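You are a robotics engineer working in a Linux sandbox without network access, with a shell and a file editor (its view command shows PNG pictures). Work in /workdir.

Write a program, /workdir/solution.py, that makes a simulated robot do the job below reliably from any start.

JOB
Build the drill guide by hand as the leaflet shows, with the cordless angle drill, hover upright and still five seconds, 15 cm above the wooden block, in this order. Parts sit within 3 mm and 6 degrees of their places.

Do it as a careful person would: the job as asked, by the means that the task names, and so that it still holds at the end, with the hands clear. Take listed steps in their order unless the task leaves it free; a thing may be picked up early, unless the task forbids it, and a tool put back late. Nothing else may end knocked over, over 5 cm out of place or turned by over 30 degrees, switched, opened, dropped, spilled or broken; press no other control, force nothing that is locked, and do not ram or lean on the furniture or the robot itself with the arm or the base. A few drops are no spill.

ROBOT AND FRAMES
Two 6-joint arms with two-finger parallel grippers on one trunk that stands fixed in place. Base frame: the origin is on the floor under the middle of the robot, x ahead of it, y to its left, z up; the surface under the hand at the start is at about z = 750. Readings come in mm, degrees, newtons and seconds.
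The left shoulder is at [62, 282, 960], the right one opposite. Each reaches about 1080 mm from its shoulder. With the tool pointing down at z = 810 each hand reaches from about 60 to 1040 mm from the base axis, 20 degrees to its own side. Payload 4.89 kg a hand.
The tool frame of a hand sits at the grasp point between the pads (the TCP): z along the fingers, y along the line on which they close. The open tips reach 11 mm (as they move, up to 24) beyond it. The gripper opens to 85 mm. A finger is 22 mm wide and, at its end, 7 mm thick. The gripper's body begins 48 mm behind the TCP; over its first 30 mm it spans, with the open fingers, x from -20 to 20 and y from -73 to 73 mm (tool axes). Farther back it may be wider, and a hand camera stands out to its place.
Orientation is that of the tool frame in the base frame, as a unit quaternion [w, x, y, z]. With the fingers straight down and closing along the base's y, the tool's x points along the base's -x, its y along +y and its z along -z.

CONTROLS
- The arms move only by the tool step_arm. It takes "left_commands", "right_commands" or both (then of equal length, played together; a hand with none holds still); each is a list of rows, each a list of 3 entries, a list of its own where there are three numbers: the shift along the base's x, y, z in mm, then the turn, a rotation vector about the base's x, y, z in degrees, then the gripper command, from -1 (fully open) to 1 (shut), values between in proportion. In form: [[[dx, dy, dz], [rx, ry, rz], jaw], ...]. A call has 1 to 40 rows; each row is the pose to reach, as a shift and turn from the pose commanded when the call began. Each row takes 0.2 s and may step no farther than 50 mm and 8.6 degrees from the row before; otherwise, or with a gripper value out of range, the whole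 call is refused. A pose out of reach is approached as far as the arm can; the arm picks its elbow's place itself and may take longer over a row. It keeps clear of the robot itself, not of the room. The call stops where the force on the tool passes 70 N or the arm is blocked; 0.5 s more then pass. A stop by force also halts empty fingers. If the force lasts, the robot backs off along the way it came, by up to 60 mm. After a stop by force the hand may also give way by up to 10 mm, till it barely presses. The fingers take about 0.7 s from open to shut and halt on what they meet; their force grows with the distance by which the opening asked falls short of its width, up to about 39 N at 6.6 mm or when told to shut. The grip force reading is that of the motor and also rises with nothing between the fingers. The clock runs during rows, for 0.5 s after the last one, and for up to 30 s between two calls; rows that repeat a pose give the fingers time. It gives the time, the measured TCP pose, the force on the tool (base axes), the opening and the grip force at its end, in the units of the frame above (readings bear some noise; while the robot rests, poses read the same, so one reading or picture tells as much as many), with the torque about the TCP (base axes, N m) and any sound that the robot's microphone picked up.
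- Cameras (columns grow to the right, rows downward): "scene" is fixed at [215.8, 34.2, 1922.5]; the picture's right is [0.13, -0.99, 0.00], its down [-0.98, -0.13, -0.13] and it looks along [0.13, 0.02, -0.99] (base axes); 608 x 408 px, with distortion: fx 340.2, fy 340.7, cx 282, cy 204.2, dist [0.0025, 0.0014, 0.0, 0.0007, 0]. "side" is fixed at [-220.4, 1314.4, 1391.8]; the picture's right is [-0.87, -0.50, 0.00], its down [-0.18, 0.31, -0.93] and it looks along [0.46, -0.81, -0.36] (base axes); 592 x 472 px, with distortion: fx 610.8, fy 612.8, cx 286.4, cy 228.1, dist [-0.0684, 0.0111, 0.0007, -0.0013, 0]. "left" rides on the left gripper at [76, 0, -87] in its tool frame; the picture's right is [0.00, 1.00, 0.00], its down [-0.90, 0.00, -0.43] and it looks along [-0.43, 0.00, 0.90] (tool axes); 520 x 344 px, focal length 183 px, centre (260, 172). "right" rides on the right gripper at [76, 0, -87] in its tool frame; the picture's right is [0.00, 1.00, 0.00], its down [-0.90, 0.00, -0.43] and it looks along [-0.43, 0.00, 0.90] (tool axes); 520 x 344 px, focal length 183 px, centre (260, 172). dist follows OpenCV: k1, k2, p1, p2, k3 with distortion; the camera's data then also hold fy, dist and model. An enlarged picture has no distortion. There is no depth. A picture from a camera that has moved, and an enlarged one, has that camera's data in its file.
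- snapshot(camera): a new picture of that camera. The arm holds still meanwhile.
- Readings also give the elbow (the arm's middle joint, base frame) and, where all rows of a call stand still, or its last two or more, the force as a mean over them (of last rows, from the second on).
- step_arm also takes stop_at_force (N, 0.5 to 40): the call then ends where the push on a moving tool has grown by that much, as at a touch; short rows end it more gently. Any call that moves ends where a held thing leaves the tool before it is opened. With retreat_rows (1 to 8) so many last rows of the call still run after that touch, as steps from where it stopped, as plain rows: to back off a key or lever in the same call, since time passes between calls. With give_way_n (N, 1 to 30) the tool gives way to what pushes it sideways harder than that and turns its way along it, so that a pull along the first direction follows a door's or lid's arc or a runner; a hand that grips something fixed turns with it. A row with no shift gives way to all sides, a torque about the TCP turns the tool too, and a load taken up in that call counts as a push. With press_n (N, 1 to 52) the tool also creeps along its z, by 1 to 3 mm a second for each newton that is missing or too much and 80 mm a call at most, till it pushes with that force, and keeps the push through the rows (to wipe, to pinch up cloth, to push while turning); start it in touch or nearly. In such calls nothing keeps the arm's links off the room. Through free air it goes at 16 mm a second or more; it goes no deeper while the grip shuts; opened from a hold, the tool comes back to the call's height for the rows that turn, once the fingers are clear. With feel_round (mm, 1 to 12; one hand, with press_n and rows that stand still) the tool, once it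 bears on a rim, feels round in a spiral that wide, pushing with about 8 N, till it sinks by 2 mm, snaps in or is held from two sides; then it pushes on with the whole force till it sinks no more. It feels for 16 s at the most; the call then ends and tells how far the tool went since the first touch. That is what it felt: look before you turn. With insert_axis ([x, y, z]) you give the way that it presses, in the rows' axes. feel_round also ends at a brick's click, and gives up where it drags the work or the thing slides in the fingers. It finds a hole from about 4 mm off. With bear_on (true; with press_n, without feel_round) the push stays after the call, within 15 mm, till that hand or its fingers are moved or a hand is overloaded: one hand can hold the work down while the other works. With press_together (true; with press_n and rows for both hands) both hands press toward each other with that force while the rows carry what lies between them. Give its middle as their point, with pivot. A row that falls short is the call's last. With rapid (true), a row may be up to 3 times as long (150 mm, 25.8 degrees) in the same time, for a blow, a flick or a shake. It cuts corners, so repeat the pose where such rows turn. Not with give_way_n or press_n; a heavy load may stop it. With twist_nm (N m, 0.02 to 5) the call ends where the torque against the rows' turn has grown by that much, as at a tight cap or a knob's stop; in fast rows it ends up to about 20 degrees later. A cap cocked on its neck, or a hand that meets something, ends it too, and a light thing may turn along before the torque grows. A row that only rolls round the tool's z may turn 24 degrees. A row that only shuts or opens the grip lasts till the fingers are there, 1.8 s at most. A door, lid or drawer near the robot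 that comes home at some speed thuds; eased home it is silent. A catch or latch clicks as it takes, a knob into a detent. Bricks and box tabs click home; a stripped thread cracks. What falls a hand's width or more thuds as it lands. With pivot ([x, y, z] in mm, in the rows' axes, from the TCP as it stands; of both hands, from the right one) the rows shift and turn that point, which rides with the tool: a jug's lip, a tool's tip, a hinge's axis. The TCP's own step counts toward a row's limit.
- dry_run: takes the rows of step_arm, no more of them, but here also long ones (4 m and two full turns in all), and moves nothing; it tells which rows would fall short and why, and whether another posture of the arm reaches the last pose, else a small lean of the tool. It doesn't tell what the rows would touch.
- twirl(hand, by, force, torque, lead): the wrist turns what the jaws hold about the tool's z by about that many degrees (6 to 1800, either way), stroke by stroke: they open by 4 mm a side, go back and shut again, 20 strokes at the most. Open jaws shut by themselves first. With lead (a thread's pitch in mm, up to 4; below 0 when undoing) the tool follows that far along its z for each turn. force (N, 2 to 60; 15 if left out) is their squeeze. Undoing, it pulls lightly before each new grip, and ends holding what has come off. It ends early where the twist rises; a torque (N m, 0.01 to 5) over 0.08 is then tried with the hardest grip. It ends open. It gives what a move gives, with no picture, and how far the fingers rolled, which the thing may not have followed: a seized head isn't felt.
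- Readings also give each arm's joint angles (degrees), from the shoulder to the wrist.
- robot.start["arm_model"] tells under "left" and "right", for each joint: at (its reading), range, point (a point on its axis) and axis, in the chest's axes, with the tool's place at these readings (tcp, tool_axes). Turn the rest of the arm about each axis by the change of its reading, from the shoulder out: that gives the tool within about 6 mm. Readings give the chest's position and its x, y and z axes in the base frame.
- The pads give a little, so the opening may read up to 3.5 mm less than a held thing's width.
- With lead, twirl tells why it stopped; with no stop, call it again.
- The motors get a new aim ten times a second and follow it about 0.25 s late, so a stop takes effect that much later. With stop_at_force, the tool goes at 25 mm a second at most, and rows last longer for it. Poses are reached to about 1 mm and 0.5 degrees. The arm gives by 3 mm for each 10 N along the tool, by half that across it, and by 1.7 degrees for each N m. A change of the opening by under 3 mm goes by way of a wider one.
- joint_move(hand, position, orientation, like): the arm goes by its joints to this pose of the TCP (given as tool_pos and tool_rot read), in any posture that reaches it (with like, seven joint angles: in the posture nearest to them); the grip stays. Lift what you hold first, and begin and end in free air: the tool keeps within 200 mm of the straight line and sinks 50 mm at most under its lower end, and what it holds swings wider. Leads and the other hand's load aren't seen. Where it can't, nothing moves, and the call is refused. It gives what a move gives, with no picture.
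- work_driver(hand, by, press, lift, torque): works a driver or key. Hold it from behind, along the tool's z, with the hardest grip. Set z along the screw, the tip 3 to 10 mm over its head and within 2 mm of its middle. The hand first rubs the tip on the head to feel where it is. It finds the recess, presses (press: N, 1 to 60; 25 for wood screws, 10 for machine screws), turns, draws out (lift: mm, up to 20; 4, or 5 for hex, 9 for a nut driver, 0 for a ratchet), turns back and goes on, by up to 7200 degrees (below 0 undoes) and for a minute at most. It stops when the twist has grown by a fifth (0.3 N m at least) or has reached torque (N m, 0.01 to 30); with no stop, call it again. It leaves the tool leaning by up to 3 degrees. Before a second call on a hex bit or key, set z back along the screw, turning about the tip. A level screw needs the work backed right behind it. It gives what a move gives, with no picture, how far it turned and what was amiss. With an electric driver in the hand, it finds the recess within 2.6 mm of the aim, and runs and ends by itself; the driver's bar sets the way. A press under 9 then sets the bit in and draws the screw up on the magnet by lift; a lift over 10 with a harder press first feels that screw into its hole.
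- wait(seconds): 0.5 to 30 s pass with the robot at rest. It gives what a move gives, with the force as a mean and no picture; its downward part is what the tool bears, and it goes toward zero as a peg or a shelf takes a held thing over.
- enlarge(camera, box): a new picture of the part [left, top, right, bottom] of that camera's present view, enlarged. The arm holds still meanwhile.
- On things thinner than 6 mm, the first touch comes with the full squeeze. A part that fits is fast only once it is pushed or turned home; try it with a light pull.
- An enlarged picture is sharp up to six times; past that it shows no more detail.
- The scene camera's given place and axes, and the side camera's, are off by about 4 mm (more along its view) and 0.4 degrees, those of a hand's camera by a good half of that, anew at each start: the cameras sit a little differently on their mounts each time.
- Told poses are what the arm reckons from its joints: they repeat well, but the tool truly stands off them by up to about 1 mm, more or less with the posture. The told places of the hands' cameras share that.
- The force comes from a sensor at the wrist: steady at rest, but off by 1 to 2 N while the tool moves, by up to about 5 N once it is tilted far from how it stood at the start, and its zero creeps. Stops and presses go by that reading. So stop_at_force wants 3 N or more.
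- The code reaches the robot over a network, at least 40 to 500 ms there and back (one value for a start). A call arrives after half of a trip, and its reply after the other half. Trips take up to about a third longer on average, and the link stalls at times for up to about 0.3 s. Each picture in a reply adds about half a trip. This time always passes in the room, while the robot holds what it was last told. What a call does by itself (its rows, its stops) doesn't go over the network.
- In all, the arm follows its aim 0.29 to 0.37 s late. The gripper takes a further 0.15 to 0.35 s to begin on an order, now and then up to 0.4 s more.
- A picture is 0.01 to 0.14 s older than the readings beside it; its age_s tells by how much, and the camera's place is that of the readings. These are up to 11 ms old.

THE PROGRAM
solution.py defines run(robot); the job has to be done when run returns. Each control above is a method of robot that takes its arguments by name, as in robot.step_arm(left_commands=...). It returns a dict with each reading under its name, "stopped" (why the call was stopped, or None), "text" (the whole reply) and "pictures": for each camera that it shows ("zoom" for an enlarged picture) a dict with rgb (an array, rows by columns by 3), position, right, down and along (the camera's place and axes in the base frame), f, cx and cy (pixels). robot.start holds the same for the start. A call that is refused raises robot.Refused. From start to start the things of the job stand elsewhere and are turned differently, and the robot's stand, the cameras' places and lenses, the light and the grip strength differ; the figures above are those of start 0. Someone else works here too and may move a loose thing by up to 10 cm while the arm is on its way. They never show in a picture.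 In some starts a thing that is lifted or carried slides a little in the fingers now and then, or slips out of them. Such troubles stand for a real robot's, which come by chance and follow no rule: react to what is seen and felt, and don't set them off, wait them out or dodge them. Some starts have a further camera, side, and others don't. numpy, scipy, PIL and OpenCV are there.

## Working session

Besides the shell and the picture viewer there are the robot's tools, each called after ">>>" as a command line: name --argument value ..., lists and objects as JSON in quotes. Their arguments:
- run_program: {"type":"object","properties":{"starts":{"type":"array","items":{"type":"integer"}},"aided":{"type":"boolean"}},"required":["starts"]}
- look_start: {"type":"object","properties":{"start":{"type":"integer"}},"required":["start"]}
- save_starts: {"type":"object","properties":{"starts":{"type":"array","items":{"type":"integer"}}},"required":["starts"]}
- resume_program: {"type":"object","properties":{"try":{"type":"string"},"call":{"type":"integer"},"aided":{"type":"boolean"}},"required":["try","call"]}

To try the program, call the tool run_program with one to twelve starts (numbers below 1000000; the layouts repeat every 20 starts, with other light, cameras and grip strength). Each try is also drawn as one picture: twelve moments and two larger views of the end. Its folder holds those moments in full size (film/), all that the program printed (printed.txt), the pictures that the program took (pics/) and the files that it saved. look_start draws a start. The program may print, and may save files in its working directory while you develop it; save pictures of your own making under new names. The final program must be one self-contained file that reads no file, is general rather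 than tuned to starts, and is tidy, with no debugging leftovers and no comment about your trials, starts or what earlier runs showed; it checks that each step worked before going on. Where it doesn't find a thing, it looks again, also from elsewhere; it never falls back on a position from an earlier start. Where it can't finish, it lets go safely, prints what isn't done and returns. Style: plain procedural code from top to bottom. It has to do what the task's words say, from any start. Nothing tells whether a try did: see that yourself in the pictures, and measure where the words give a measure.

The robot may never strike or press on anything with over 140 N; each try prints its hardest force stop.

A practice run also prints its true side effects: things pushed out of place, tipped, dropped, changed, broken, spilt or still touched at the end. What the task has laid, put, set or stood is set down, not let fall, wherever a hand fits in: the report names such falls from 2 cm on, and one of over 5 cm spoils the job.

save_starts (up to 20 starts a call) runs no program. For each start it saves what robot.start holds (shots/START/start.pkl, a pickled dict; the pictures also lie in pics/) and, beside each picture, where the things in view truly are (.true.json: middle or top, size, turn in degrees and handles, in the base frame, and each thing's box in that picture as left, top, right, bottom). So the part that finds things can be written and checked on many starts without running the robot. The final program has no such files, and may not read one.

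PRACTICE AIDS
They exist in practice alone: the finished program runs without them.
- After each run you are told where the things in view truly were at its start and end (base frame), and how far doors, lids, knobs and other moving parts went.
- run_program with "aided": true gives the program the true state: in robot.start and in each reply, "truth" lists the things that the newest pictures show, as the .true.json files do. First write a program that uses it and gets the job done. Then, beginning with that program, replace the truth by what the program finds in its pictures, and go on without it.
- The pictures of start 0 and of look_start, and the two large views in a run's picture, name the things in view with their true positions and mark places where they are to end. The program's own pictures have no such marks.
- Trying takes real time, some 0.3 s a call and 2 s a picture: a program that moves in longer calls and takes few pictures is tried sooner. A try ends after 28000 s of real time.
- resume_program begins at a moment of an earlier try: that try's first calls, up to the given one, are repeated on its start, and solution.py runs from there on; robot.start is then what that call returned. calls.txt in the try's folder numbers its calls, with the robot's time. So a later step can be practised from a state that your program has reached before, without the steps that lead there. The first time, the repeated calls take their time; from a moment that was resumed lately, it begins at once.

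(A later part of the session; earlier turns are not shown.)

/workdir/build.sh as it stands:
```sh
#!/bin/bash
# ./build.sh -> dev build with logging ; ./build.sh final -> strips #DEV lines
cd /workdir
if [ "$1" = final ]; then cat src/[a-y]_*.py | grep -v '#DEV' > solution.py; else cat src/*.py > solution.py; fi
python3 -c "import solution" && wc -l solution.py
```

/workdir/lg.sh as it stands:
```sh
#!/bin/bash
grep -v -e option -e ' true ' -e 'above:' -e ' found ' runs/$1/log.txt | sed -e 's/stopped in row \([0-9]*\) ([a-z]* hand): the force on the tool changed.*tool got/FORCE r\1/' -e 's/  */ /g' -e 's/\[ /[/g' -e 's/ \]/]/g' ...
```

View /workdir/v/a.png

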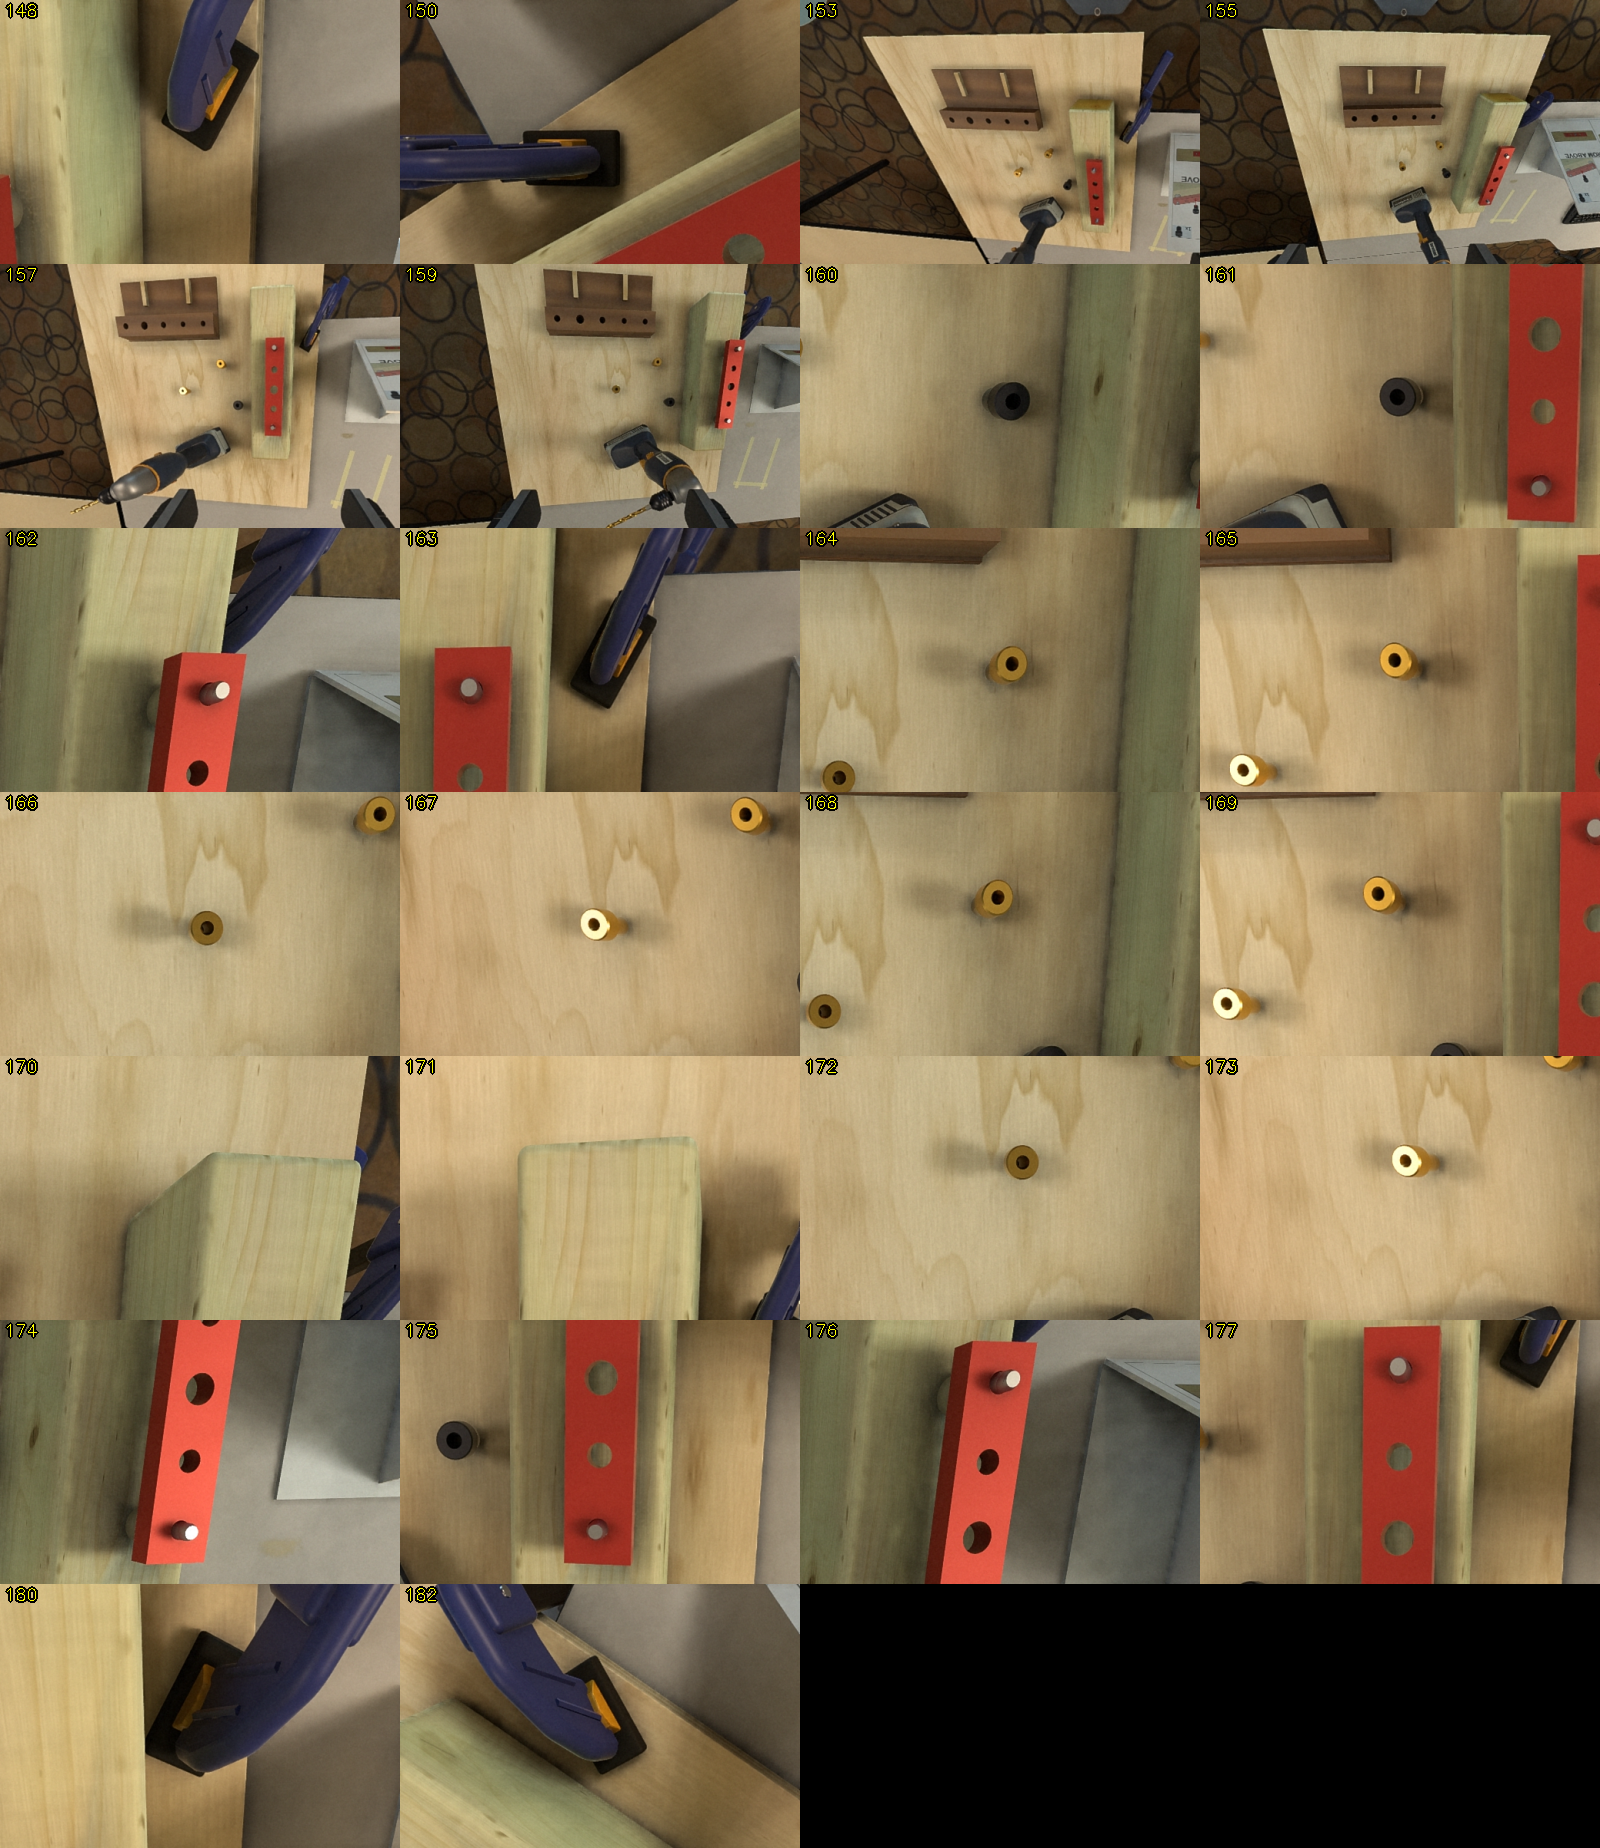

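```bash
cd /workdir && ./build.sh && echo "PATIENCE = 4" >> solution.py
```

```text
2026 solution.py
```

>>> run_program --starts '[419,426,413,431]' --aided true

```text
start 419: the program ran to its end; ended at 451 s after 260 calls; force stops 0; side effects: none; picture: runs/034_start419/film.png
truly, at the start (base frame, mm): guide post middle [511.0, -99.0, 799.0], turned -90.0 degrees; guide post middle [563.0, -37.0, 799.0], turned -170.0 degrees; guide bar middle [349.0, -132.0, 785.0], turned 88.0 degrees; gold drill bushing middle [511.0, -24.0, 779.0], turned 63.0 degrees; black drill bushing middle [609.0, 16.0, 779.0], turned 69.0 degrees; gold drill bushing middle [575.0, -129.0, 779.0], turned 83.0 degrees; cordless angle drill middle [728.0, -88.0, 956.0], turned -65.0 degrees; wooden block middle [556.0, 108.0, 806.0], turned 90.0 degrees; gold drill bit middle [755.0, -145.0, 1074.0], turned -36.0 degrees; drill chuck middle [737.0, -106.0, 1074.0], turned to -0.0 degrees (shut 0.0, open 360.0); drill direction switch middle [725.0, -80.0, 974.0], slid to -0.0 (shut -5.0, open 5.0); drill trigger middle [730.0, -92.0, 941.0], slid to -0.0 (shut 0.0, open 7.0); bar clamp middle [424.0, 205.0, 681.0], turned 152.0 degrees; guide parts board middle [385.0, -160.0, 781.0], turned -90.0 degrees; plywood sheet middle [582.0, -109.0, 756.0], turned 90.0 degrees; two amp-hour battery pack middle [729.0, -90.0, 798.0], turned -65.0 degrees
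truly, at the end (base frame, mm): guide post middle [650.0, 119.0, 858.0], turned -60.0 degrees; guide post middle [498.0, 120.0, 858.0], turned -155.0 degrees; guide bar middle [574.0, 120.0, 878.0], turned 180.0 degrees; gold drill bushing middle [511.0, -24.0, 779.0], turned 63.0 degrees; black drill bushing middle [609.0, 16.0, 779.0], turned 69.0 degrees; gold drill bushing middle [575.0, -129.0, 779.0], turned 83.0 degrees; cordless angle drill middle [728.0, -88.0, 956.0], turned -65.0 degrees; wooden block middle [557.0, 107.0, 806.0], turned 90.0 degrees; drill guide leaflet middle [552.0, 502.0, 883.0], turned -90.0 degrees
truly, parts that move: drill chuck turns from 0 (shut) to 360 (open) degrees: -0 at the start, -0 to -0 on the way, 0 at the end; drill direction switch slides from -5 (shut) to 5 (open) mm: -0 at the start, -0 to -0 on the way, -0 at the end; drill trigger slides from 0 (shut) to 7 (open) mm: -0 at the start, -0 to -0 on the way, -0 at the end; sliding clamp jaw slides from 0 (shut) to 135 (open) mm: 41.7 at the start, 41.7 to 41.7 on the way, 41.7 at the end; clamp pump lever turns from 0 (shut) to 19 (open) degrees: -0 at the start, -0 to -0 on the way, -0 at the end
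Trouble: the black bushing isn't where it was seen
Trouble: the black bushing isn't where it was seen
Trouble: the black bushing isn't where it was seen
Trouble: the black bushing isn't where it was seen
Not done: fit the black bushing, fit the gold bushing, fit the gold bushing, hover the drill

start 426: the program ran to its end; ended at 755 s after 267 calls; force stops 0; side effects: none; picture: runs/034_start426/film.png
truly, at the start (base frame, mm): guide post middle [484.0, -34.0, 799.0], turned -2.0 degrees; guide post middle [501.0, 114.0, 773.0], turned 90.0 degrees; guide bar middle [320.0, 44.0, 781.0], turned 118.0 degrees; gold drill bushing middle [490.0, 192.0, 779.0], turned -165.0 degrees; black drill bushing middle [500.0, 16.0, 779.0], turned -80.0 degrees; gold drill bushing middle [691.0, -31.0, 779.0], turned 15.0 degrees; cordless angle drill middle [728.0, 62.0, 956.0], turned -65.0 degrees; wooden block middle [701.0, 246.0, 806.0], turned -77.0 degrees; gold drill bit middle [755.0, 5.0, 1074.0], turned -37.0 degrees; drill chuck middle [737.0, 44.0, 1074.0], turned to -0.0 degrees (shut 0.0, open 360.0); drill direction switch middle [725.0, 70.0, 974.0], slid to -0.0 (shut -5.0, open 5.0); drill trigger middle [730.0, 58.0, 941.0], slid to -0.0 (shut 0.0, open 7.0); bar clamp middle [424.0, 355.0, 681.0], turned 152.0 degrees; guide parts board middle [385.0, -10.0, 781.0], turned -90.0 degrees; drill guide leaflet middle [560.0, 621.0, 883.0], turned -95.0 degrees; plywood sheet middle [582.0, 41.0, 756.0], turned 90.0 degrees
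truly, at the end (base frame, mm): guide post middle [761.0, 247.0, 858.0], turned 10.0 degrees; guide post middle [612.0, 213.0, 858.0], turned -154.0 degrees; guide bar middle [686.0, 229.0, 878.0], turned -167.0 degrees; gold drill bushing middle [723.0, 238.0, 880.0], turned -2.0 degrees; black drill bushing middle [686.0, 229.0, 880.0], turned -97.0 degrees; gold drill bushing middle [649.0, 220.0, 880.0], turned 49.0 degrees; cordless angle drill middle [730.0, 61.0, 956.0], turned -66.0 degrees; wooden block middle [701.0, 246.0, 806.0], turned -77.0 degrees; drill guide leaflet middle [560.0, 621.0, 883.0], turned -95.0 degrees
truly, parts that move: drill chuck turns from 0 (shut) to 360 (open) degrees: -0 at the start, -0 to -0 on the way, -0 at the end; drill direction switch slides from -5 (shut) to 5 (open) mm: -0 at the start, -0 to -0 on the way, 0 at the end; drill trigger slides from 0 (shut) to 7 (open) mm: -0 at the start, -0 to -0 on the way, -0 at the end; sliding clamp jaw slides from 0 (shut) to 135 (open) mm: 41.7 at the start, 41.7 to 41.7 on the way, 41.7 at the end
Trouble: the black bushing isn't where it was seen
The guide is built, and the drill has hovered over the block.

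start 413: the program ran to its end; ended at 652 s after 244 calls; force stops 0; side effects: none; picture: runs/034_start413/film.png
truly, at the start (base frame, mm): guide post middle [382.0, -163.0, 799.0], turned 73.0 degrees; guide post middle [427.0, 12.0, 799.0], turned -45.0 degrees; guide bar middle [262.0, -35.0, 779.0], turned 95.0 degrees; gold drill bushing middle [560.0, 116.0, 779.0], turned -50.0 degrees; black drill bushing middle [494.0, 122.0, 779.0], turned 124.0 degrees; gold drill bushing middle [467.0, -12.0, 779.0], turned -173.0 degrees; cordless angle drill middle [678.0, 62.0, 956.0], turned -65.0 degrees; wooden block middle [455.0, 207.0, 806.0], turned -92.0 degrees; drill chuck middle [687.0, 44.0, 1074.0], turned to -0.0 degrees (shut 0.0, open 360.0); gold drill bit middle [705.0, 5.0, 1074.0], turned -34.0 degrees; drill direction switch middle [675.0, 70.0, 974.0], slid to -0.0 (shut -5.0, open 5.0); drill trigger middle [680.0, 58.0, 941.0], slid to -0.0 (shut 0.0, open 7.0); bar clamp middle [374.0, 355.0, 681.0], turned 152.0 degrees; two amp-hour battery pack middle [679.0, 60.0, 798.0], turned -65.0 degrees; plywood sheet middle [532.0, 41.0, 756.0], turned 90.0 degrees
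truly, at the end (base frame, mm): guide post middle [361.0, 199.0, 858.0], turned 102.0 degrees; guide post middle [513.0, 193.0, 858.0], turned 44.0 degrees; guide bar middle [437.0, 195.0, 878.0], turned -2.0 degrees; gold drill bushing middle [475.0, 194.0, 880.0], turned 8.0 degrees; black drill bushing middle [438.0, 196.0, 880.0], turned 123.0 degrees; gold drill bushing middle [400.0, 196.0, 880.0], turned 148.0 degrees; cordless angle drill middle [679.0, 64.0, 956.0], turned -65.0 degrees; wooden block middle [455.0, 207.0, 806.0], turned -92.0 degrees; drill guide leaflet middle [510.0, 657.0, 883.0], turned -100.0 degrees
truly, parts that move: drill chuck turns from 0 (shut) to 360 (open) degrees: -0 at the start, -0 to -0 on the way, 0 at the end; drill direction switch slides from -5 (shut) to 5 (open) mm: -0 at the start, -0 to -0 on the way, 0 at the end; drill trigger slides from 0 (shut) to 7 (open) mm: -0 at the start, -0 to -0 on the way, -0 at the end; sliding clamp jaw slides from 0 (shut) to 135 (open) mm: 41.7 at the start, 41.7 to 41.7 on the way, 41.7 at the end
Trouble: the gold bushing isn't where it was seen
The guide is built, and the drill has hovered over the block.

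start 431: the program ran to its end; ended at 837 s after 327 calls; force stops 0; side effects: none; picture: runs/034_start431/film.png
truly, at the start (base frame, mm): guide post middle [526.0, -116.0, 799.0], turned 55.0 degrees; guide post middle [579.0, -279.0, 799.0], turned -104.0 degrees; guide bar middle [289.0, -188.0, 785.0], turned 109.0 degrees; gold drill bushing middle [515.0, -227.0, 779.0], turned -59.0 degrees; black drill bushing middle [572.0, -64.0, 779.0], turned 126.0 degrees; gold drill bushing middle [406.0, -365.0, 771.0], turned -18.0 degrees; cordless angle drill middle [678.0, -137.0, 956.0], turned -65.0 degrees; wooden block middle [506.0, 58.0, 806.0], turned 90.0 degrees; gold drill bit middle [705.0, -195.0, 1074.0], turned -36.0 degrees; drill chuck middle [687.0, -156.0, 1074.0], turned to -0.0 degrees (shut 0.0, open 360.0); drill direction switch middle [675.0, -130.0, 974.0], slid to -0.0 (shut -5.0, open 5.0); drill trigger middle [680.0, -141.0, 941.0], slid to -0.0 (shut 0.0, open 7.0); two amp-hour battery pack middle [679.0, -140.0, 798.0], turned -65.0 degrees; plywood sheet middle [532.0, -158.0, 756.0], turned 90.0 degrees; bar clamp middle [374.0, 155.0, 681.0], turned 152.0 degrees; guide parts board middle [335.0, -210.0, 781.0], turned -90.0 degrees
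truly, at the end (base frame, mm): guide post middle [448.0, 70.0, 858.0], turned 105.0 degrees; guide post middle [601.0, 69.0, 858.0], turned -59.0 degrees; guide bar middle [525.0, 69.0, 878.0], turned 180.0 degrees; gold drill bushing middle [563.0, 69.0, 880.0], turned -89.0 degrees; black drill bushing middle [525.0, 69.0, 880.0], turned -120.0 degrees; gold drill bushing middle [487.0, 69.0, 880.0], turned 90.0 degrees; cordless angle drill middle [678.0, -136.0, 956.0], turned -65.0 degrees; wooden block middle [506.0, 58.0, 806.0], turned 90.0 degrees; drill guide leaflet middle [486.0, 434.0, 883.0], turned -93.0 degrees
truly, parts that move: drill chuck turns from 0 (shut) to 360 (open) degrees: -0 at the start, -0 to -0 on the way, 0 at the end; drill direction switch slides from -5 (shut) to 5 (open) mm: -0 at the start, -0 to -0 on the way, 0 at the end; drill trigger slides from 0 (shut) to 7 (open) mm: -0 at the start, -0 to -0 on the way, -0 at the end; sliding clamp jaw slides from 0 (shut) to 135 (open) mm: 41.7 at the start, 41.7 to 41.7 on the way, 41.7 at the end
Trouble: the post slipped out
Trouble: the black bushing slipped out
The guide is built, and the drill has hovered over the block.
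```

```bash
cd /workdir && cp final_032.py solution.py && ./lg.sh 034_start419 | head -150
```

```text
 62 #12 cal right 7 [1.74 -1.92 2.78 -0.12 -0.2 0.46 575.26 119.08 851.22 -0.59] 0.4 0.17
 101 #19 cal left 7 [0.14 2.2 -1.61 -0.04 0.01 0.09 573.83 121.07 850.58 -0.19] 0.34 0.15
 114 #25 spot black [610. 15. 761.58] {} (609.3 15.1 796.8 y-153.2 l180.0) 0.27
 114 #27 spot black [677.5 -82.5 761.58] {} (661.3 -85.4 769.6 y27.8 l79.7) 0.26
 114 #29 spot black [465. 182.5 761.58] {} (460.5 162.2 770.9 y61.7 l84.5) 0.43
 114 #31 spot gold [512.5 -22.5 761.58] {} (509.4 -22.3 761.5) 0.36
 114 #33 spot gold [575. -130. 761.58] {} (576.7 -130.6 761.6) 0.41
 114 #35 spot gold [522.5 -5. 761.58] {} (517.0 18.0 767.5 y-98.3 l79.6) 0.16
 114 #37 spot gold [372.5 95. 761.58] {} (400.9 113.2 767.2 y-160.0 l80.0) 0.0
 114 #39 spot gold [592.5 -120. 761.58] {} (618.5 -130.2 767.3 y179.7 l80.3) 0.06
 114 #41 spot post [565. -37.5 761.58] {} (561.1 -35.4 761.5) 0.37
 114 #43 spot post [510. -97.5 761.58] {} (508.7 -97.3 761.5) 0.34
 114 #45 spot post [710. -22.5 761.58] {} (740.1 -14.3 773.3 y-151.6 l90.4) 0.31
 114 #47 spot post [675. -32.5 761.58] {} (711.8 -28.1 774.9 y-155.3 l93.1) 0.19
 114 #49 spot post [575. -17.5 761.58] {} (558.5 -65.4 772.5 y79.4 l88.9) 0.09
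 114 #51 spot post [682.5 -97.5 761.58] {} (664.8 -57.2 773.0 y-67.8 l89.7) 0.15
 114 #53 spot post [525. -80. 761.58] {} (475.7 -92.3 773.3 y12.2 l90.3) 0.16
 114 #55 spot post [652.18 119.09 820.58] {'slot': 2} (653.5 120.6 820.7 y-0.4 l0.0) 0.06
 114 #57 spot post [499.78 120.09 820.58] {'slot': -2} (503.6 118.4 820.5 y-0.4 l0.0) 0.07
 167 #59 loose post (510.8 -97.3 761.5) 0.65 was (508.7 -97.3 761.5)
 167 #59 take post left z [-0. 0. -1.] in part [0. 0. -1.] w 22 gap 8 cost 0.81 to 2
 178 #60 pre 0.76
 186 #60 width 21.8 40.7 [-1.1, -1.1, 0.4]
 186 #61 held [-0. 0.1 0. -0. 0.1 -0.] 0.64 0.65
 189 #62 held [0. -0. 0. 0. 0. 0.] 0.70 0.71
 195 #63 seat block [-2.45 1.29 -0.05] 0.93 RSS 278
 197 #64 held [-0. 0. -0. -0. -0. 0.] 0.70 0.70
 203 #64 stop: FORCE r16 [4.1 0.2] [-0.6, -1.2, 0.8]
 203 #64 down: miss [0.21 0.37 0.08] [-0.6, -1.2, 0.8] before 0.3
 207 #65 sits post [0.15 0.2 -0.05] 0.1 0.74
 217 #67 loose post (562.5 -35.3 761.7) 0.6 was (561.1 -35.4 761.5)
 217 #67 take post left z [-0. -0. -1.] in part [0. 0. -1.] w 22 gap 8 cost 0.94 to -2
 225 #68 pre 0.78
 232 #68 width 21.5 42.5 [-1.0, -0.5, 0.6]
 232 #69 held [-0.2 -0.3 -0.2 -0.3 0.2 0.] 0.67 0.67
 234 #70 held [-0. 0. -0. -0. -0. 0.] 0.67 0.67
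 239 #71 seat block [0.46 0.1 0.01] 0.9
 242 #72 held [0. 0. -0. -0. -0. 0.] 0.67 0.67
 248 #72 stop: FORCE r17 [4.1 0.2] [-0.5, -0.8, 0.4]
 248 #72 down: miss [0. -0.03 0.1] [-0.5, -0.8, 0.4] before -0.2
 252 #73 sits post [-0.09 -0.17 0.04] 0.1 0.7
 262 #75 loose bar (349.0 -130.4 784.5 y87.8 l0.7) 0.83 was (348.3 -130.9 783.1 y87.5 l0.3)
 262 #75 take bar left z [0.01 0. -1.] in part [-0. 0. -1.] w 36.0 gap 7 cost 0.28 to 0
 272 #76 pre 0.87
 278 #76 width 35.9 43.3 [-1.2, -0.3, 0.2]
 278 #77 held [-0.3 0.1 -0.1 0. -0. -0.] 0.85 0.90
 281 #78 held [-0.1 -0.1 -0.2 0. 0.4 0.] 0.89 0.89
 288 #79 seat post [-0.13 0.47 -0.] 0.58 RSS 385
 288 #79 seat post [-0.35 -0.15 -0.] 0.54
 290 #80 held [-0. 0.1 -0.2 0. 0.1 0.] 0.85 0.84
 296 #80 stop: FORCE r14 [4.5 0.4] [-0.5, -0.7, -1.6]
 296 #80 down: miss [0.32 -0.15 0.5] [-0.5, -0.7, -1.6] before -1.7
 301 #81 sits bar [-0.02 -0.08 0.58] 0.3 0.83
 312 #83 loose black (443.6 196.6 768.4 y-31.2 l78.2) 0.17 was (460.5 162.2 770.9 y61.7 l84.5)
 312 #83 TROUBLE the black isn't where it was seen
 332 #89 spot black [610. 15. 761.58] {} (606.9 18.0 761.6) 0.35
 332 #91 spot black [465. 182.5 761.58] {} (466.0 213.9 771.1 y-110.8 l85.0) 0.44
 332 #93 spot gold [510. -25. 761.58] {} (509.5 -21.2 761.7) 0.41
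 332 #95 spot gold [575. -130. 761.58] {} (575.9 -130.4 761.6) 0.32
 332 #97 spot gold [527.5 -15. 761.58] {} (553.1 -6.1 770.1 y-160.0 l87.5) 0.1
 332 #99 spot gold [372.5 105. 761.58] {} (350.3 114.8 767.2 y-10.0 l80.0) 0.0
 332 #101 spot gold [565. -112.5 761.58] {} (571.8 -150.7 766.7 y82.8 l80.3) 0.17
 332 #103 spot gold [611.84 120.83 862.53] {'slot': 1} (611.8 119.4 862.3 y-0.2 l0.0) 0.06
 332 #105 spot gold [535.65 121.46 862.53] {'slot': -1} (536.4 119.5 862.2 y-0.2 l0.0) 0.09
 360 #107 loose black (440.3 197.2 769.0 y-32.0 l80.9) 0.15 was (466.0 213.9 771.1 y-110.8 l85.0)
 360 #107 TROUBLE the black isn't where it was seen
 374 #113 spot black [610. 15. 761.58] {} (607.3 17.8 761.6) 0.27
 374 #115 spot black [465. 182.5 761.58] {} (441.3 166.9 771.7 y55.2 l86.6) 0.52
 374 #117 spot gold [510. -22.5 761.58] {} (509.5 -22.0 761.5) 0.36
 374 #119 spot gold [575. -130. 761.58] {} (576.6 -130.5 761.6) 0.4
 374 #121 spot gold [520. -5. 761.58] {} (517.1 18.1 767.4 y-98.5 l79.5) 0.14
 374 #123 spot gold [592.5 -120. 761.58] {} (620.1 -139.7 769.8 y160.6 l87.0) 0.14
 374 #125 spot gold [510. -42.5 761.58] {} (507.1 -14.5 767.2 y-82.6 l79.4) 0.11
 374 #127 spot gold [611.84 120.83 862.53] {'slot': 1} (610.7 116.4 862.4 y-0.2 l0.0) 0.11
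 374 #129 spot gold [535.65 121.46 862.53] {'slot': -1} (536.9 117.1 862.4 y-0.2 l0.0) 0.11
 401 #131 loose black (461.5 213.8 768.1 y-83.7 l76.6) 0.12 was (441.3 166.9 771.7 y55.2 l86.6)
 401 #131 TROUBLE the black isn't where it was seen
 415 #135 block moved (576.2 112.9 850.6 y-2.0 l0.0) (573.9 121.5 850.5 y-0.2 l0.0)
 415 #137 spot black [610. 15. 761.58] {} (612.5 18.3 796.6 y-0.8 l180.0) 0.32
 415 #139 spot black [677.5 -82.5 761.58] {} (664.3 -88.9 768.1 y25.4 l75.9) 0.33
 415 #141 spot black [460. 182.5 761.58] {} (469.2 156.3 766.6 y86.1 l72.7) 0.54
 415 #143 spot gold [575. -130. 761.58] {} (573.5 -127.3 761.6) 0.39
 415 #145 spot gold [512.5 -22.5 761.58] {} (509.7 -22.5 761.5) 0.39
 415 #147 spot gold [515. -2.5 761.58] {} (505.4 20.3 762.4 y-78.8 l68.1) 0.26
 415 #149 spot gold [592.5 -120. 761.58] {} (621.6 -127.4 770.0 y177.1 l87.6) 0.16
 415 #151 spot gold [375. 120. 761.58] {} (357.7 130.7 768.0 y-0.7 l82.0) 0.62
 415 #153 spot gold [614.12 111.06 862.58] {'slot': 1} (610.4 113.6 862.4 y-2.0 l0.0) 0.09
 415 #155 spot gold [537.98 114.03 862.58] {'slot': -1} (536.5 114.3 862.4 y-2.0 l0.0) 0.1
 443 #157 loose black (441.8 194.0 768.2 y-26.8 l78.2) 0.18 was (469.2 156.3 766.6 y86.1 l72.7)
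 443 #157 TROUBLE the black isn't where it was seen
```

```bash
cd /workdir && cat src/g_find.py
```

```text
# ---------------------------------------------------------------- finding the things

CELL = 2.5
GROUND = np.dstack([*np.mgrid[100:1200:CELL, -700:700:CELL], np.zeros((440, 560))])  # a grid over the arms' reach
COLOURS = {  # lowest and highest brightness, redness and yellowness, as against the plywood's
    "red": ((-5, 0.3, -1), (5, 5, 1)),
    "gold": ((-1.4, -0.08, 0.12), (5, 0.5, 5)),
    "black": ((-5, -0.35, -0.55), (-0.4, 0.12, -0.05)),
    "steel": ((-0.8, -0.25, -0.35), (5, 0.1, -0.03)),
}


def agreement(view, blur):
    """Doubled edge directions of about unit length on clear edges, spread over blur pixels."""
    key = ("agreement", round(blur, 1))
    if key not in view:
        field = cv2.GaussianBlur(edge_field(view), (0, 0), 1.0)
        view[key] = cv2.GaussianBlur(field[..., 1:3] / (field[..., :1] + 1.5), (0, 0), key[1])
    return view[key]


def slide_to_edges(shape, pose, views, reach, screens=(), step=1.0, plane=np.eye(3)[:2]):
    """The best shift of a pose within a plane, by how well its outline lies along edges; and that measure."""
    steps = np.arange(-reach, reach + step / 2, step)
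    shifts = np.array(list(itertools.product(steps, steps))) @ plane
    merit = np.zeros(len(shifts))
    for view in views:
        samples = outline(shape, pose, view, screens)
        if len(samples) >= 8:
            samples = samples[::1 + len(samples) // 200]
            _, normals, weight = edge_normals(view, pose, samples)
            points = carry(pose, samples[:, :3])
            scale = view["f"] / np.linalg.norm(points.mean(0) - view["pose"][:3, 3])
            blur = max(round(0.4 * step * scale), 0.5)
            field = sample(agreement(view, blur), project(view, points + shifts[:, None]))
            merit += (field * doubled(normals)).sum(-1) @ weight / weight.sum() / len(views)
    return shifted(pose, shifts[merit.argmax()]), merit.max()


def ranked(results):
    """Pairs of a pose and its score, the best first."""
    return sorted(results, key=lambda result: -result[1])


def least_score(kind):
    return {"post": 0.33, "drill": 0.3}.get(kind, 0.4)


def level_axis(pose):
    """The same pose of a lying part, spun so that its y axis is level."""
    y = unit(np.cross(UP, pose[:3, 2]))
    return pose_of(pose[:3, 3], np.array([np.cross(y, pose[:3, 2]), y, pose[:3, 2]]).T)


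def is_lying(pose):
    return 45 < lean_of(pose) < 135


def refine(kind, guess, views, screens, slack):
    """Fit a loose thing, leaving it the freedom that it has where it rests."""
    shape = SHAPES[kind]
    if kind == "bar":
        return fit(shape, guess, views, (4, 4, 4, 8, 4, 3), 4 + slack, None, screens, slack)
    if "profile" not in shape:
        return fit(shape, guess, views, (4, 4, 0.1, 0.01, 0.01, 3), 3 + slack, None, screens, slack)
    if not is_lying(guess):
        return fit(shape, guess, views, (3, 3, 0.5, 0.1, 0.1, 0.01), 2 + slack, None, screens, slack)
    shoulder = guess @ pose_of(shape["seat"] * UP)
    pose, score = fit(shape, guess, views, (1, 3, 3, 6, 6, 0.01), 2.5 + slack, shoulder, screens, slack)
    return level_axis(pose), score


def best_fit(kind, guesses, views, screens, reach, slack):
    """Slide each guess onto the edges, refine the likeliest ones, and return the best pose with its score."""
    slid = [slide_to_edges(SHAPES[kind], guess, views, reach, screens, reach / 8) for guess in guesses]
    fits = ranked(refine(kind, pose, views, screens, slack) for pose, _ in ranked(slid)[:4])
    return fits[0] if fits else (None, 0.0)


def seen_at(view, image, points):
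    """What an image of a view shows at these points; not a number outside the picture."""
    pixels = project(view, points)
    inside = ((pixels > 0) & (pixels < size_of(view) - 1)).all(-1, keepdims=True)
    return np.where(inside, sample(image, pixels), np.nan)


def level_edges(views, height):
    """The doubled edge directions on which the views agree, on the ground grid at this height."""
    field = np.zeros((*GROUND.shape[:2], 2), np.float32)
    for view in views:
        dx, dy = np.gradient(seen_at(view, tones(view), GROUND + height * UP) * (1, 2, 2), axis=(0, 1))
        power = (dx * dx + dy * dy).sum(-1, keepdims=True) + 0.025 ** 2
        field += np.nan_to_num(np.dstack([(dx * dx - dy * dy).sum(-1), (2 * dx * dy).sum(-1)]) / power)
    return field - cv2.GaussianBlur(field, (0, 0), 5)


def match_top_face(shape, views, height, count=1):
    """Level poses at this height, each both ways round, at which a box's top face best matches the views' edges."""
    face = shape["edged"][0]
    middle = carry(face[0], face[1] * UP)
    samples = np.concatenate(box_outline(face, middle + 1000 * UP, CELL)) - np.r_[middle, 0, 0, 0]
    half = int(np.linalg.norm(face[1][:2]) / CELL) + 2
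    field = cv2.GaussianBlur(level_edges(views, height + middle[2]), (0, 0), 0.5 + half / 100)
    best, yaws, poses = np.zeros(GROUND.shape[:2]), np.zeros(GROUND.shape[:2]), []
    for yaw in range(0, 180, 2):
        spin, kernel = turn((0, 0, yaw)).T, np.zeros((2 * half + 1, 2 * half + 1, 2), np.float32)
        cells = np.round(samples[:, :3] @ spin / CELL).astype(int) + half
        np.add.at(kernel, (cells[:, 0], cells[:, 1]), -doubled(samples[:, 3:] @ spin))
        merit = sum(cv2.filter2D(field[..., i], -1, kernel[..., i], borderType=cv2.BORDER_CONSTANT) for i in (0, 1))
        best, yaws = np.maximum(merit, best), np.where(merit > best, yaw, yaws)
    for _ in range(count):
        peak = np.unravel_index(best.argmax(), best.shape)
        poses += [flat_pose(*GROUND[peak][:2], height + middle[2], yaws[peak] + flip) @ pose_of(-middle)
                  for flip in (0, 180)]
        best[np.linalg.norm(GROUND - GROUND[peak], axis=-1) < half * CELL / 2] = 0
    return poses


def inside_sheet(job, points):
    """How far inside the rim of the plywood sheet these points are, seen from above."""
    return (SHEET_BODY[0][1][:2] - np.abs(carry(np.linalg.inv(job["plywood"]), points)[..., :2])).min(-1)


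def fence_round(job):
    """Room for whatever stands at the sheet's rim or beyond it, but not toward the robot or right by a known thing."""
    plywood, known = job["plywood"], skin(others(job), 20)
    sides = [plywood @ flat_pose(0, 0, 0, spin) @ pose_of((320, 0, 0)) for spin in range(0, 360, 90)]
    fence = []
    for side in sides:
        if side[:2, 0] @ unit(plywood[:2, 3]) > -0.45:
            inner = max(carry(np.linalg.inv(side), known)[:, 0].max() + 20, -45)
            fence += placed([box((inner, 400), (-320, 320), (0, 75)),
                             box((max(inner, 35), 400), (-320, 320), (0, 255))], side)
    return fence


def resting_places(job, points):
    """These points, put down onto the sheet, the board, the block or the fitted bar."""
    ground = points * (1, 1, 0)
    places = ground + job["sheet"] * UP
    for thing in [the(job, "board"), the(job, "block"), *fitted_parts(job, "bar")]:
        for solid in solids_of(thing):
            top = corners([solid])[:, 2].max()
            places[distance_to([solid], ground + (top - 1) * UP) < 0, 2] = top
    return places


def colour_map(job, views, colour, points, screens):
    """How well the views agree that these points have the colour. Grey and black count only against the sheet."""
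    (low, high), rows = COLOURS[colour], []
    for view in views:
        shade = seen_at(view, tones(view), points)
        shade -= np.nanmedian(shade[inside_sheet(job, points) > 40], axis=0)
        likeness = np.clip(np.minimum(shade - low, high - shade) / (0.25, 0.1, 0.07), 0, 1).prod(-1)
        likely = np.flatnonzero(likeness > 0)
        if colour in ("steel", "black"):
            behind = ray_to_height(view, project(view, points[likely]), job["sheet"])
            likeness[likely[inside_sheet(job, behind) < 8]] = np.nan
        rows.append(likeness)
    likely = np.flatnonzero(np.nansum(rows, axis=0) > 0.2)
    for view, likeness in zip(views, rows):
        likeness[likely[hidden(screens + view["screens"], points[likely], view["pose"][:3, 3])]] = np.nan
    return (np.nansum(rows, axis=0) / (np.isfinite(rows).sum(0) + 0.7)) ** 2


def coloured_spots(job, views, colour, heights, size, screens):
    """Patches of this colour and size at these heights above their resting places, the likeliest first."""
    places = resting_places(job, GROUND)
    inside = inside_sheet(job, places)
    layers = np.zeros((len(heights), *inside.shape))
    layers[:, inside > -60] = [colour_map(job, views, colour, places[inside > -60] + h * UP, screens) for h in heights]
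    patches = ndimage.gaussian_filter(layers, (0, size / CELL / 4, size / CELL / 4)).max(0)
    merit, spots = patches * np.clip(inside / 100, 0.2, 1), []
    while len(spots) < 7 and merit.max() > 0.04:
        peak = np.unravel_index(merit.argmax(), merit.shape)
        labels = ndimage.label(patches > 0.45 * patches[peak])[0]
        patch = places[labels == labels[peak], :2]
        (xx, xy), (_, yy) = np.cov(patch.T, ddof=0)
        spots.append({"peak": places[peak], "merit": merit[peak], "middle": patch.mean(0),
                      "yaw": np.degrees(np.arctan2(2 * xy, xx - yy)) / 2})
        merit[(labels == labels[peak]) | (np.linalg.norm(GROUND - GROUND[peak], axis=-1) < size)] = 0
    return spots


def overview(job):
    """Wide views of the work top from four places, which change from one survey to the next."""
    middle = np.r_[job["plywood"][:2, 3], job["sheet"]]
    ahead, aside = ((0, 0), (0, 0), (90, 90), (0, 0), (90, -90))[job["surveys"] % 5]
    job["surveys"] += 1
    area, views = middle + corners([box((-385, 385), (-400, 400), (0, 1))]), []
    leeway = np.array(list(itertools.product((0, -60, 60, -130, 130), (0, -80, 80), (0, -60))))
    job["tag"] = "wide"  #DEV
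    for x, y in ((-250, 230), (40 + ahead, 180)):
        for hand in (job["hand"], other_hand(job["hand"])):
            tools = np.array([pose_of(middle + place, turn((SIDE[hand] * 8, 4 + place[0] / 13, 0)) @ DOWNWARD)
                              for place in leeway + (x, aside - SIDE[hand] * y, 530)])
            cost = np.linalg.norm(leeway, axis=1) / 60 + crowding(job, hand, tools, others(job))
            if go_to_best(job, hand, tools, cost) is not None:
                views.append(look(job, hand, area))
    require(len(views) >= 2, "the hands can't get over the work top")
    return views


def add_thing(job, kind, pose, score):
    say(job, "  found", kind, brief(pose), round(score, 2))  #DEV
    require(score > 0.3 - 0.02 * len(job["failed"]), "the %s wasn't found" % kind)
    job["things"] = [thing for thing in job["things"] if thing["kind"] != kind] + [{"kind": kind, "pose": pose}]


def find_block(job, views):
    """Its holes tell which way round it lies. Once they are filled, it is taken to have turned the lesser way."""
    guesses = match_top_face(SHAPES["block"], views, job["sheet"] + BLOCK_HEIGHT)
    if fitted_parts(job):
        before = the(job, "block")["pose"]
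        pose = min(guesses, key=lambda guess: gap_between(guess, before)[1])
        if (np.array(gap_between(pose, before)) > (6, 3)).any():
            say(job, "  block moved", brief(pose), brief(before))  #DEV
            move_block(job, pose)
        return
    slid = ranked(slide_to_edges(BLOCK_HOLES, guess, views, 8) for guess in guesses)[0][0]
    pose = fit(BLOCK_HOLES, slid, views, (4, 4, 0.1, 0.01, 0.01, 3), 4, slack=2.5)[0]
    add_thing(job, "block", pose, refine("block", pose, views, [], 2.5)[1])


def find_large_things(job, views):
    job["plywood"] = match_top_face(SHAPES["sheet"], views, job["sheet"])[0]
    find_block(job, views)
    guesses = match_top_face(SHAPES["board"], views, job["sheet"], 8)
    add_thing(job, "board", *best_fit("board", guesses, views, [], 16, 2.5))
    guesses = [flat_pose(*spot["middle"], job["sheet"], yaw)
               for spot in coloured_spots(job, views, "black", (45,), 70, [])[:1] for yaw in range(0, 360, 8)]
    add_thing(job, "drill", *best_fit("drill", guesses, views, [], 32, 2.5))
    if not fitted_parts(job, "bar"):
        leans = [pose_of(height * UP, turn((0, pitch, 0)) @ turn((roll, 0, 0)))
                 for height, pitch, roll in itertools.product((8, 15, 23), (-7, 0, 7), (-38, -20, 0, 20, 38))]
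        guesses = [flat_pose(*spot["middle"], level, spot["yaw"]) @ lean
                   for spot in coloured_spots(job, views, "red", (15,), 30, [])[:1]
                   for level in {job["sheet"], spot["peak"][2]} for lean in leans]
        add_thing(job, "bar", *best_fit("bar", guesses, views, [], 16, 2.5))
    job["fence"] = fence_round(job)


def stances(shape, place):
    """The ways in which a turned part can rest with its thick part over this place."""
    thick = pose_of(-(shape["seat"] + shape["head"]) / 2 * UP)
    middle = place + (shape["width"] / 2 + 0.5) * UP
    lying = [pose_of(middle, turn((0, 0, yaw)) @ turn((0, shape["lies at"], 0))) @ thick for yaw in range(0, 360, 10)]
    return [pose_of(place), pose_of(place + shape["length"] * UP, turn((0, 180, 0)))] + lying


def around(place):
    """The room that a turned part may take up at this resting place."""
    return place + corners([box((-45, 45), (-45, 45), (1, 20)), box((-18, 18), (-18, 18), (1, 78))])


def find_turned_parts(job, views, kind):
    """Pick out likely spots by colour, and tell by its outline whether a part is there and how it rests.

    A part that shows nowhere else may have slipped into its seat.
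    """
    shape = SHAPES[kind]
    doubted = [thing for thing in fitted_parts(job, kind) if thing.get("doubted")]
    screens = [(pose, half + 3, is_round) for pose, half, is_round in others(job)]
    heights = shape["width"] / 2, (shape["seat"] + shape["head"]) / 2
    leads = [(stances(shape, spot["peak"]), {})
             for spot in coloured_spots(job, views, shape["colour"], heights, shape["width"], screens)]
    if kind == "post" or fitted_parts(job, "bar"):
        leads += [([seat_pose(job, kind, slot)], {"slot": slot}) for slot in open_slots(job, kind)]
    missing, unsure = len(open_slots(job, kind)) + len(doubted), []

    def is_new(pose):
        return distance_to(others(job), carry(pose, heights[1] * UP)) > 4

    for guesses, seat in leads:
        if missing and is_new(guesses[0]):
            job["tag"] = "spot " + kind  #DEV
            close = [look(job, hand, around(guesses[0][:3, 3])) for hand in HANDS]
            pose, score = best_fit(kind, guesses, close, others(job), 3 if seat else 10, 0.7)
            say(job, "  spot", kind, guesses[0][:3, 3], seat, brief(pose), round(score, 2))  #DEV
            if score > 0.4 and is_new(pose):
                job["things"].append({"kind": kind, "pose": pose, **seat})
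                missing -= 1
            elif score > 0.2 and not seat:
                unsure.append((score, pose))
    for _, pose in sorted(unsure, key=lambda lead: -lead[0]):
        if missing > len(doubted) and is_new(pose):
            job["things"].append({"kind": kind, "pose": pose})
            missing -= 1
    job["things"] = [thing for thing in job["things"] if not among(thing, doubted[missing:])]


def survey(job):
    """Find all that isn't fitted yet."""
    views = overview(job)
    find_large_things(job, views)
    job["things"] = [thing for thing in job["things"] if "slot" in thing or "profile" not in SHAPES[thing["kind"]]]
    for kind in ("black bushing", "gold bushing", "post"):
        find_turned_parts(job, views, kind)
    job["fence"] = fence_round(job)
```

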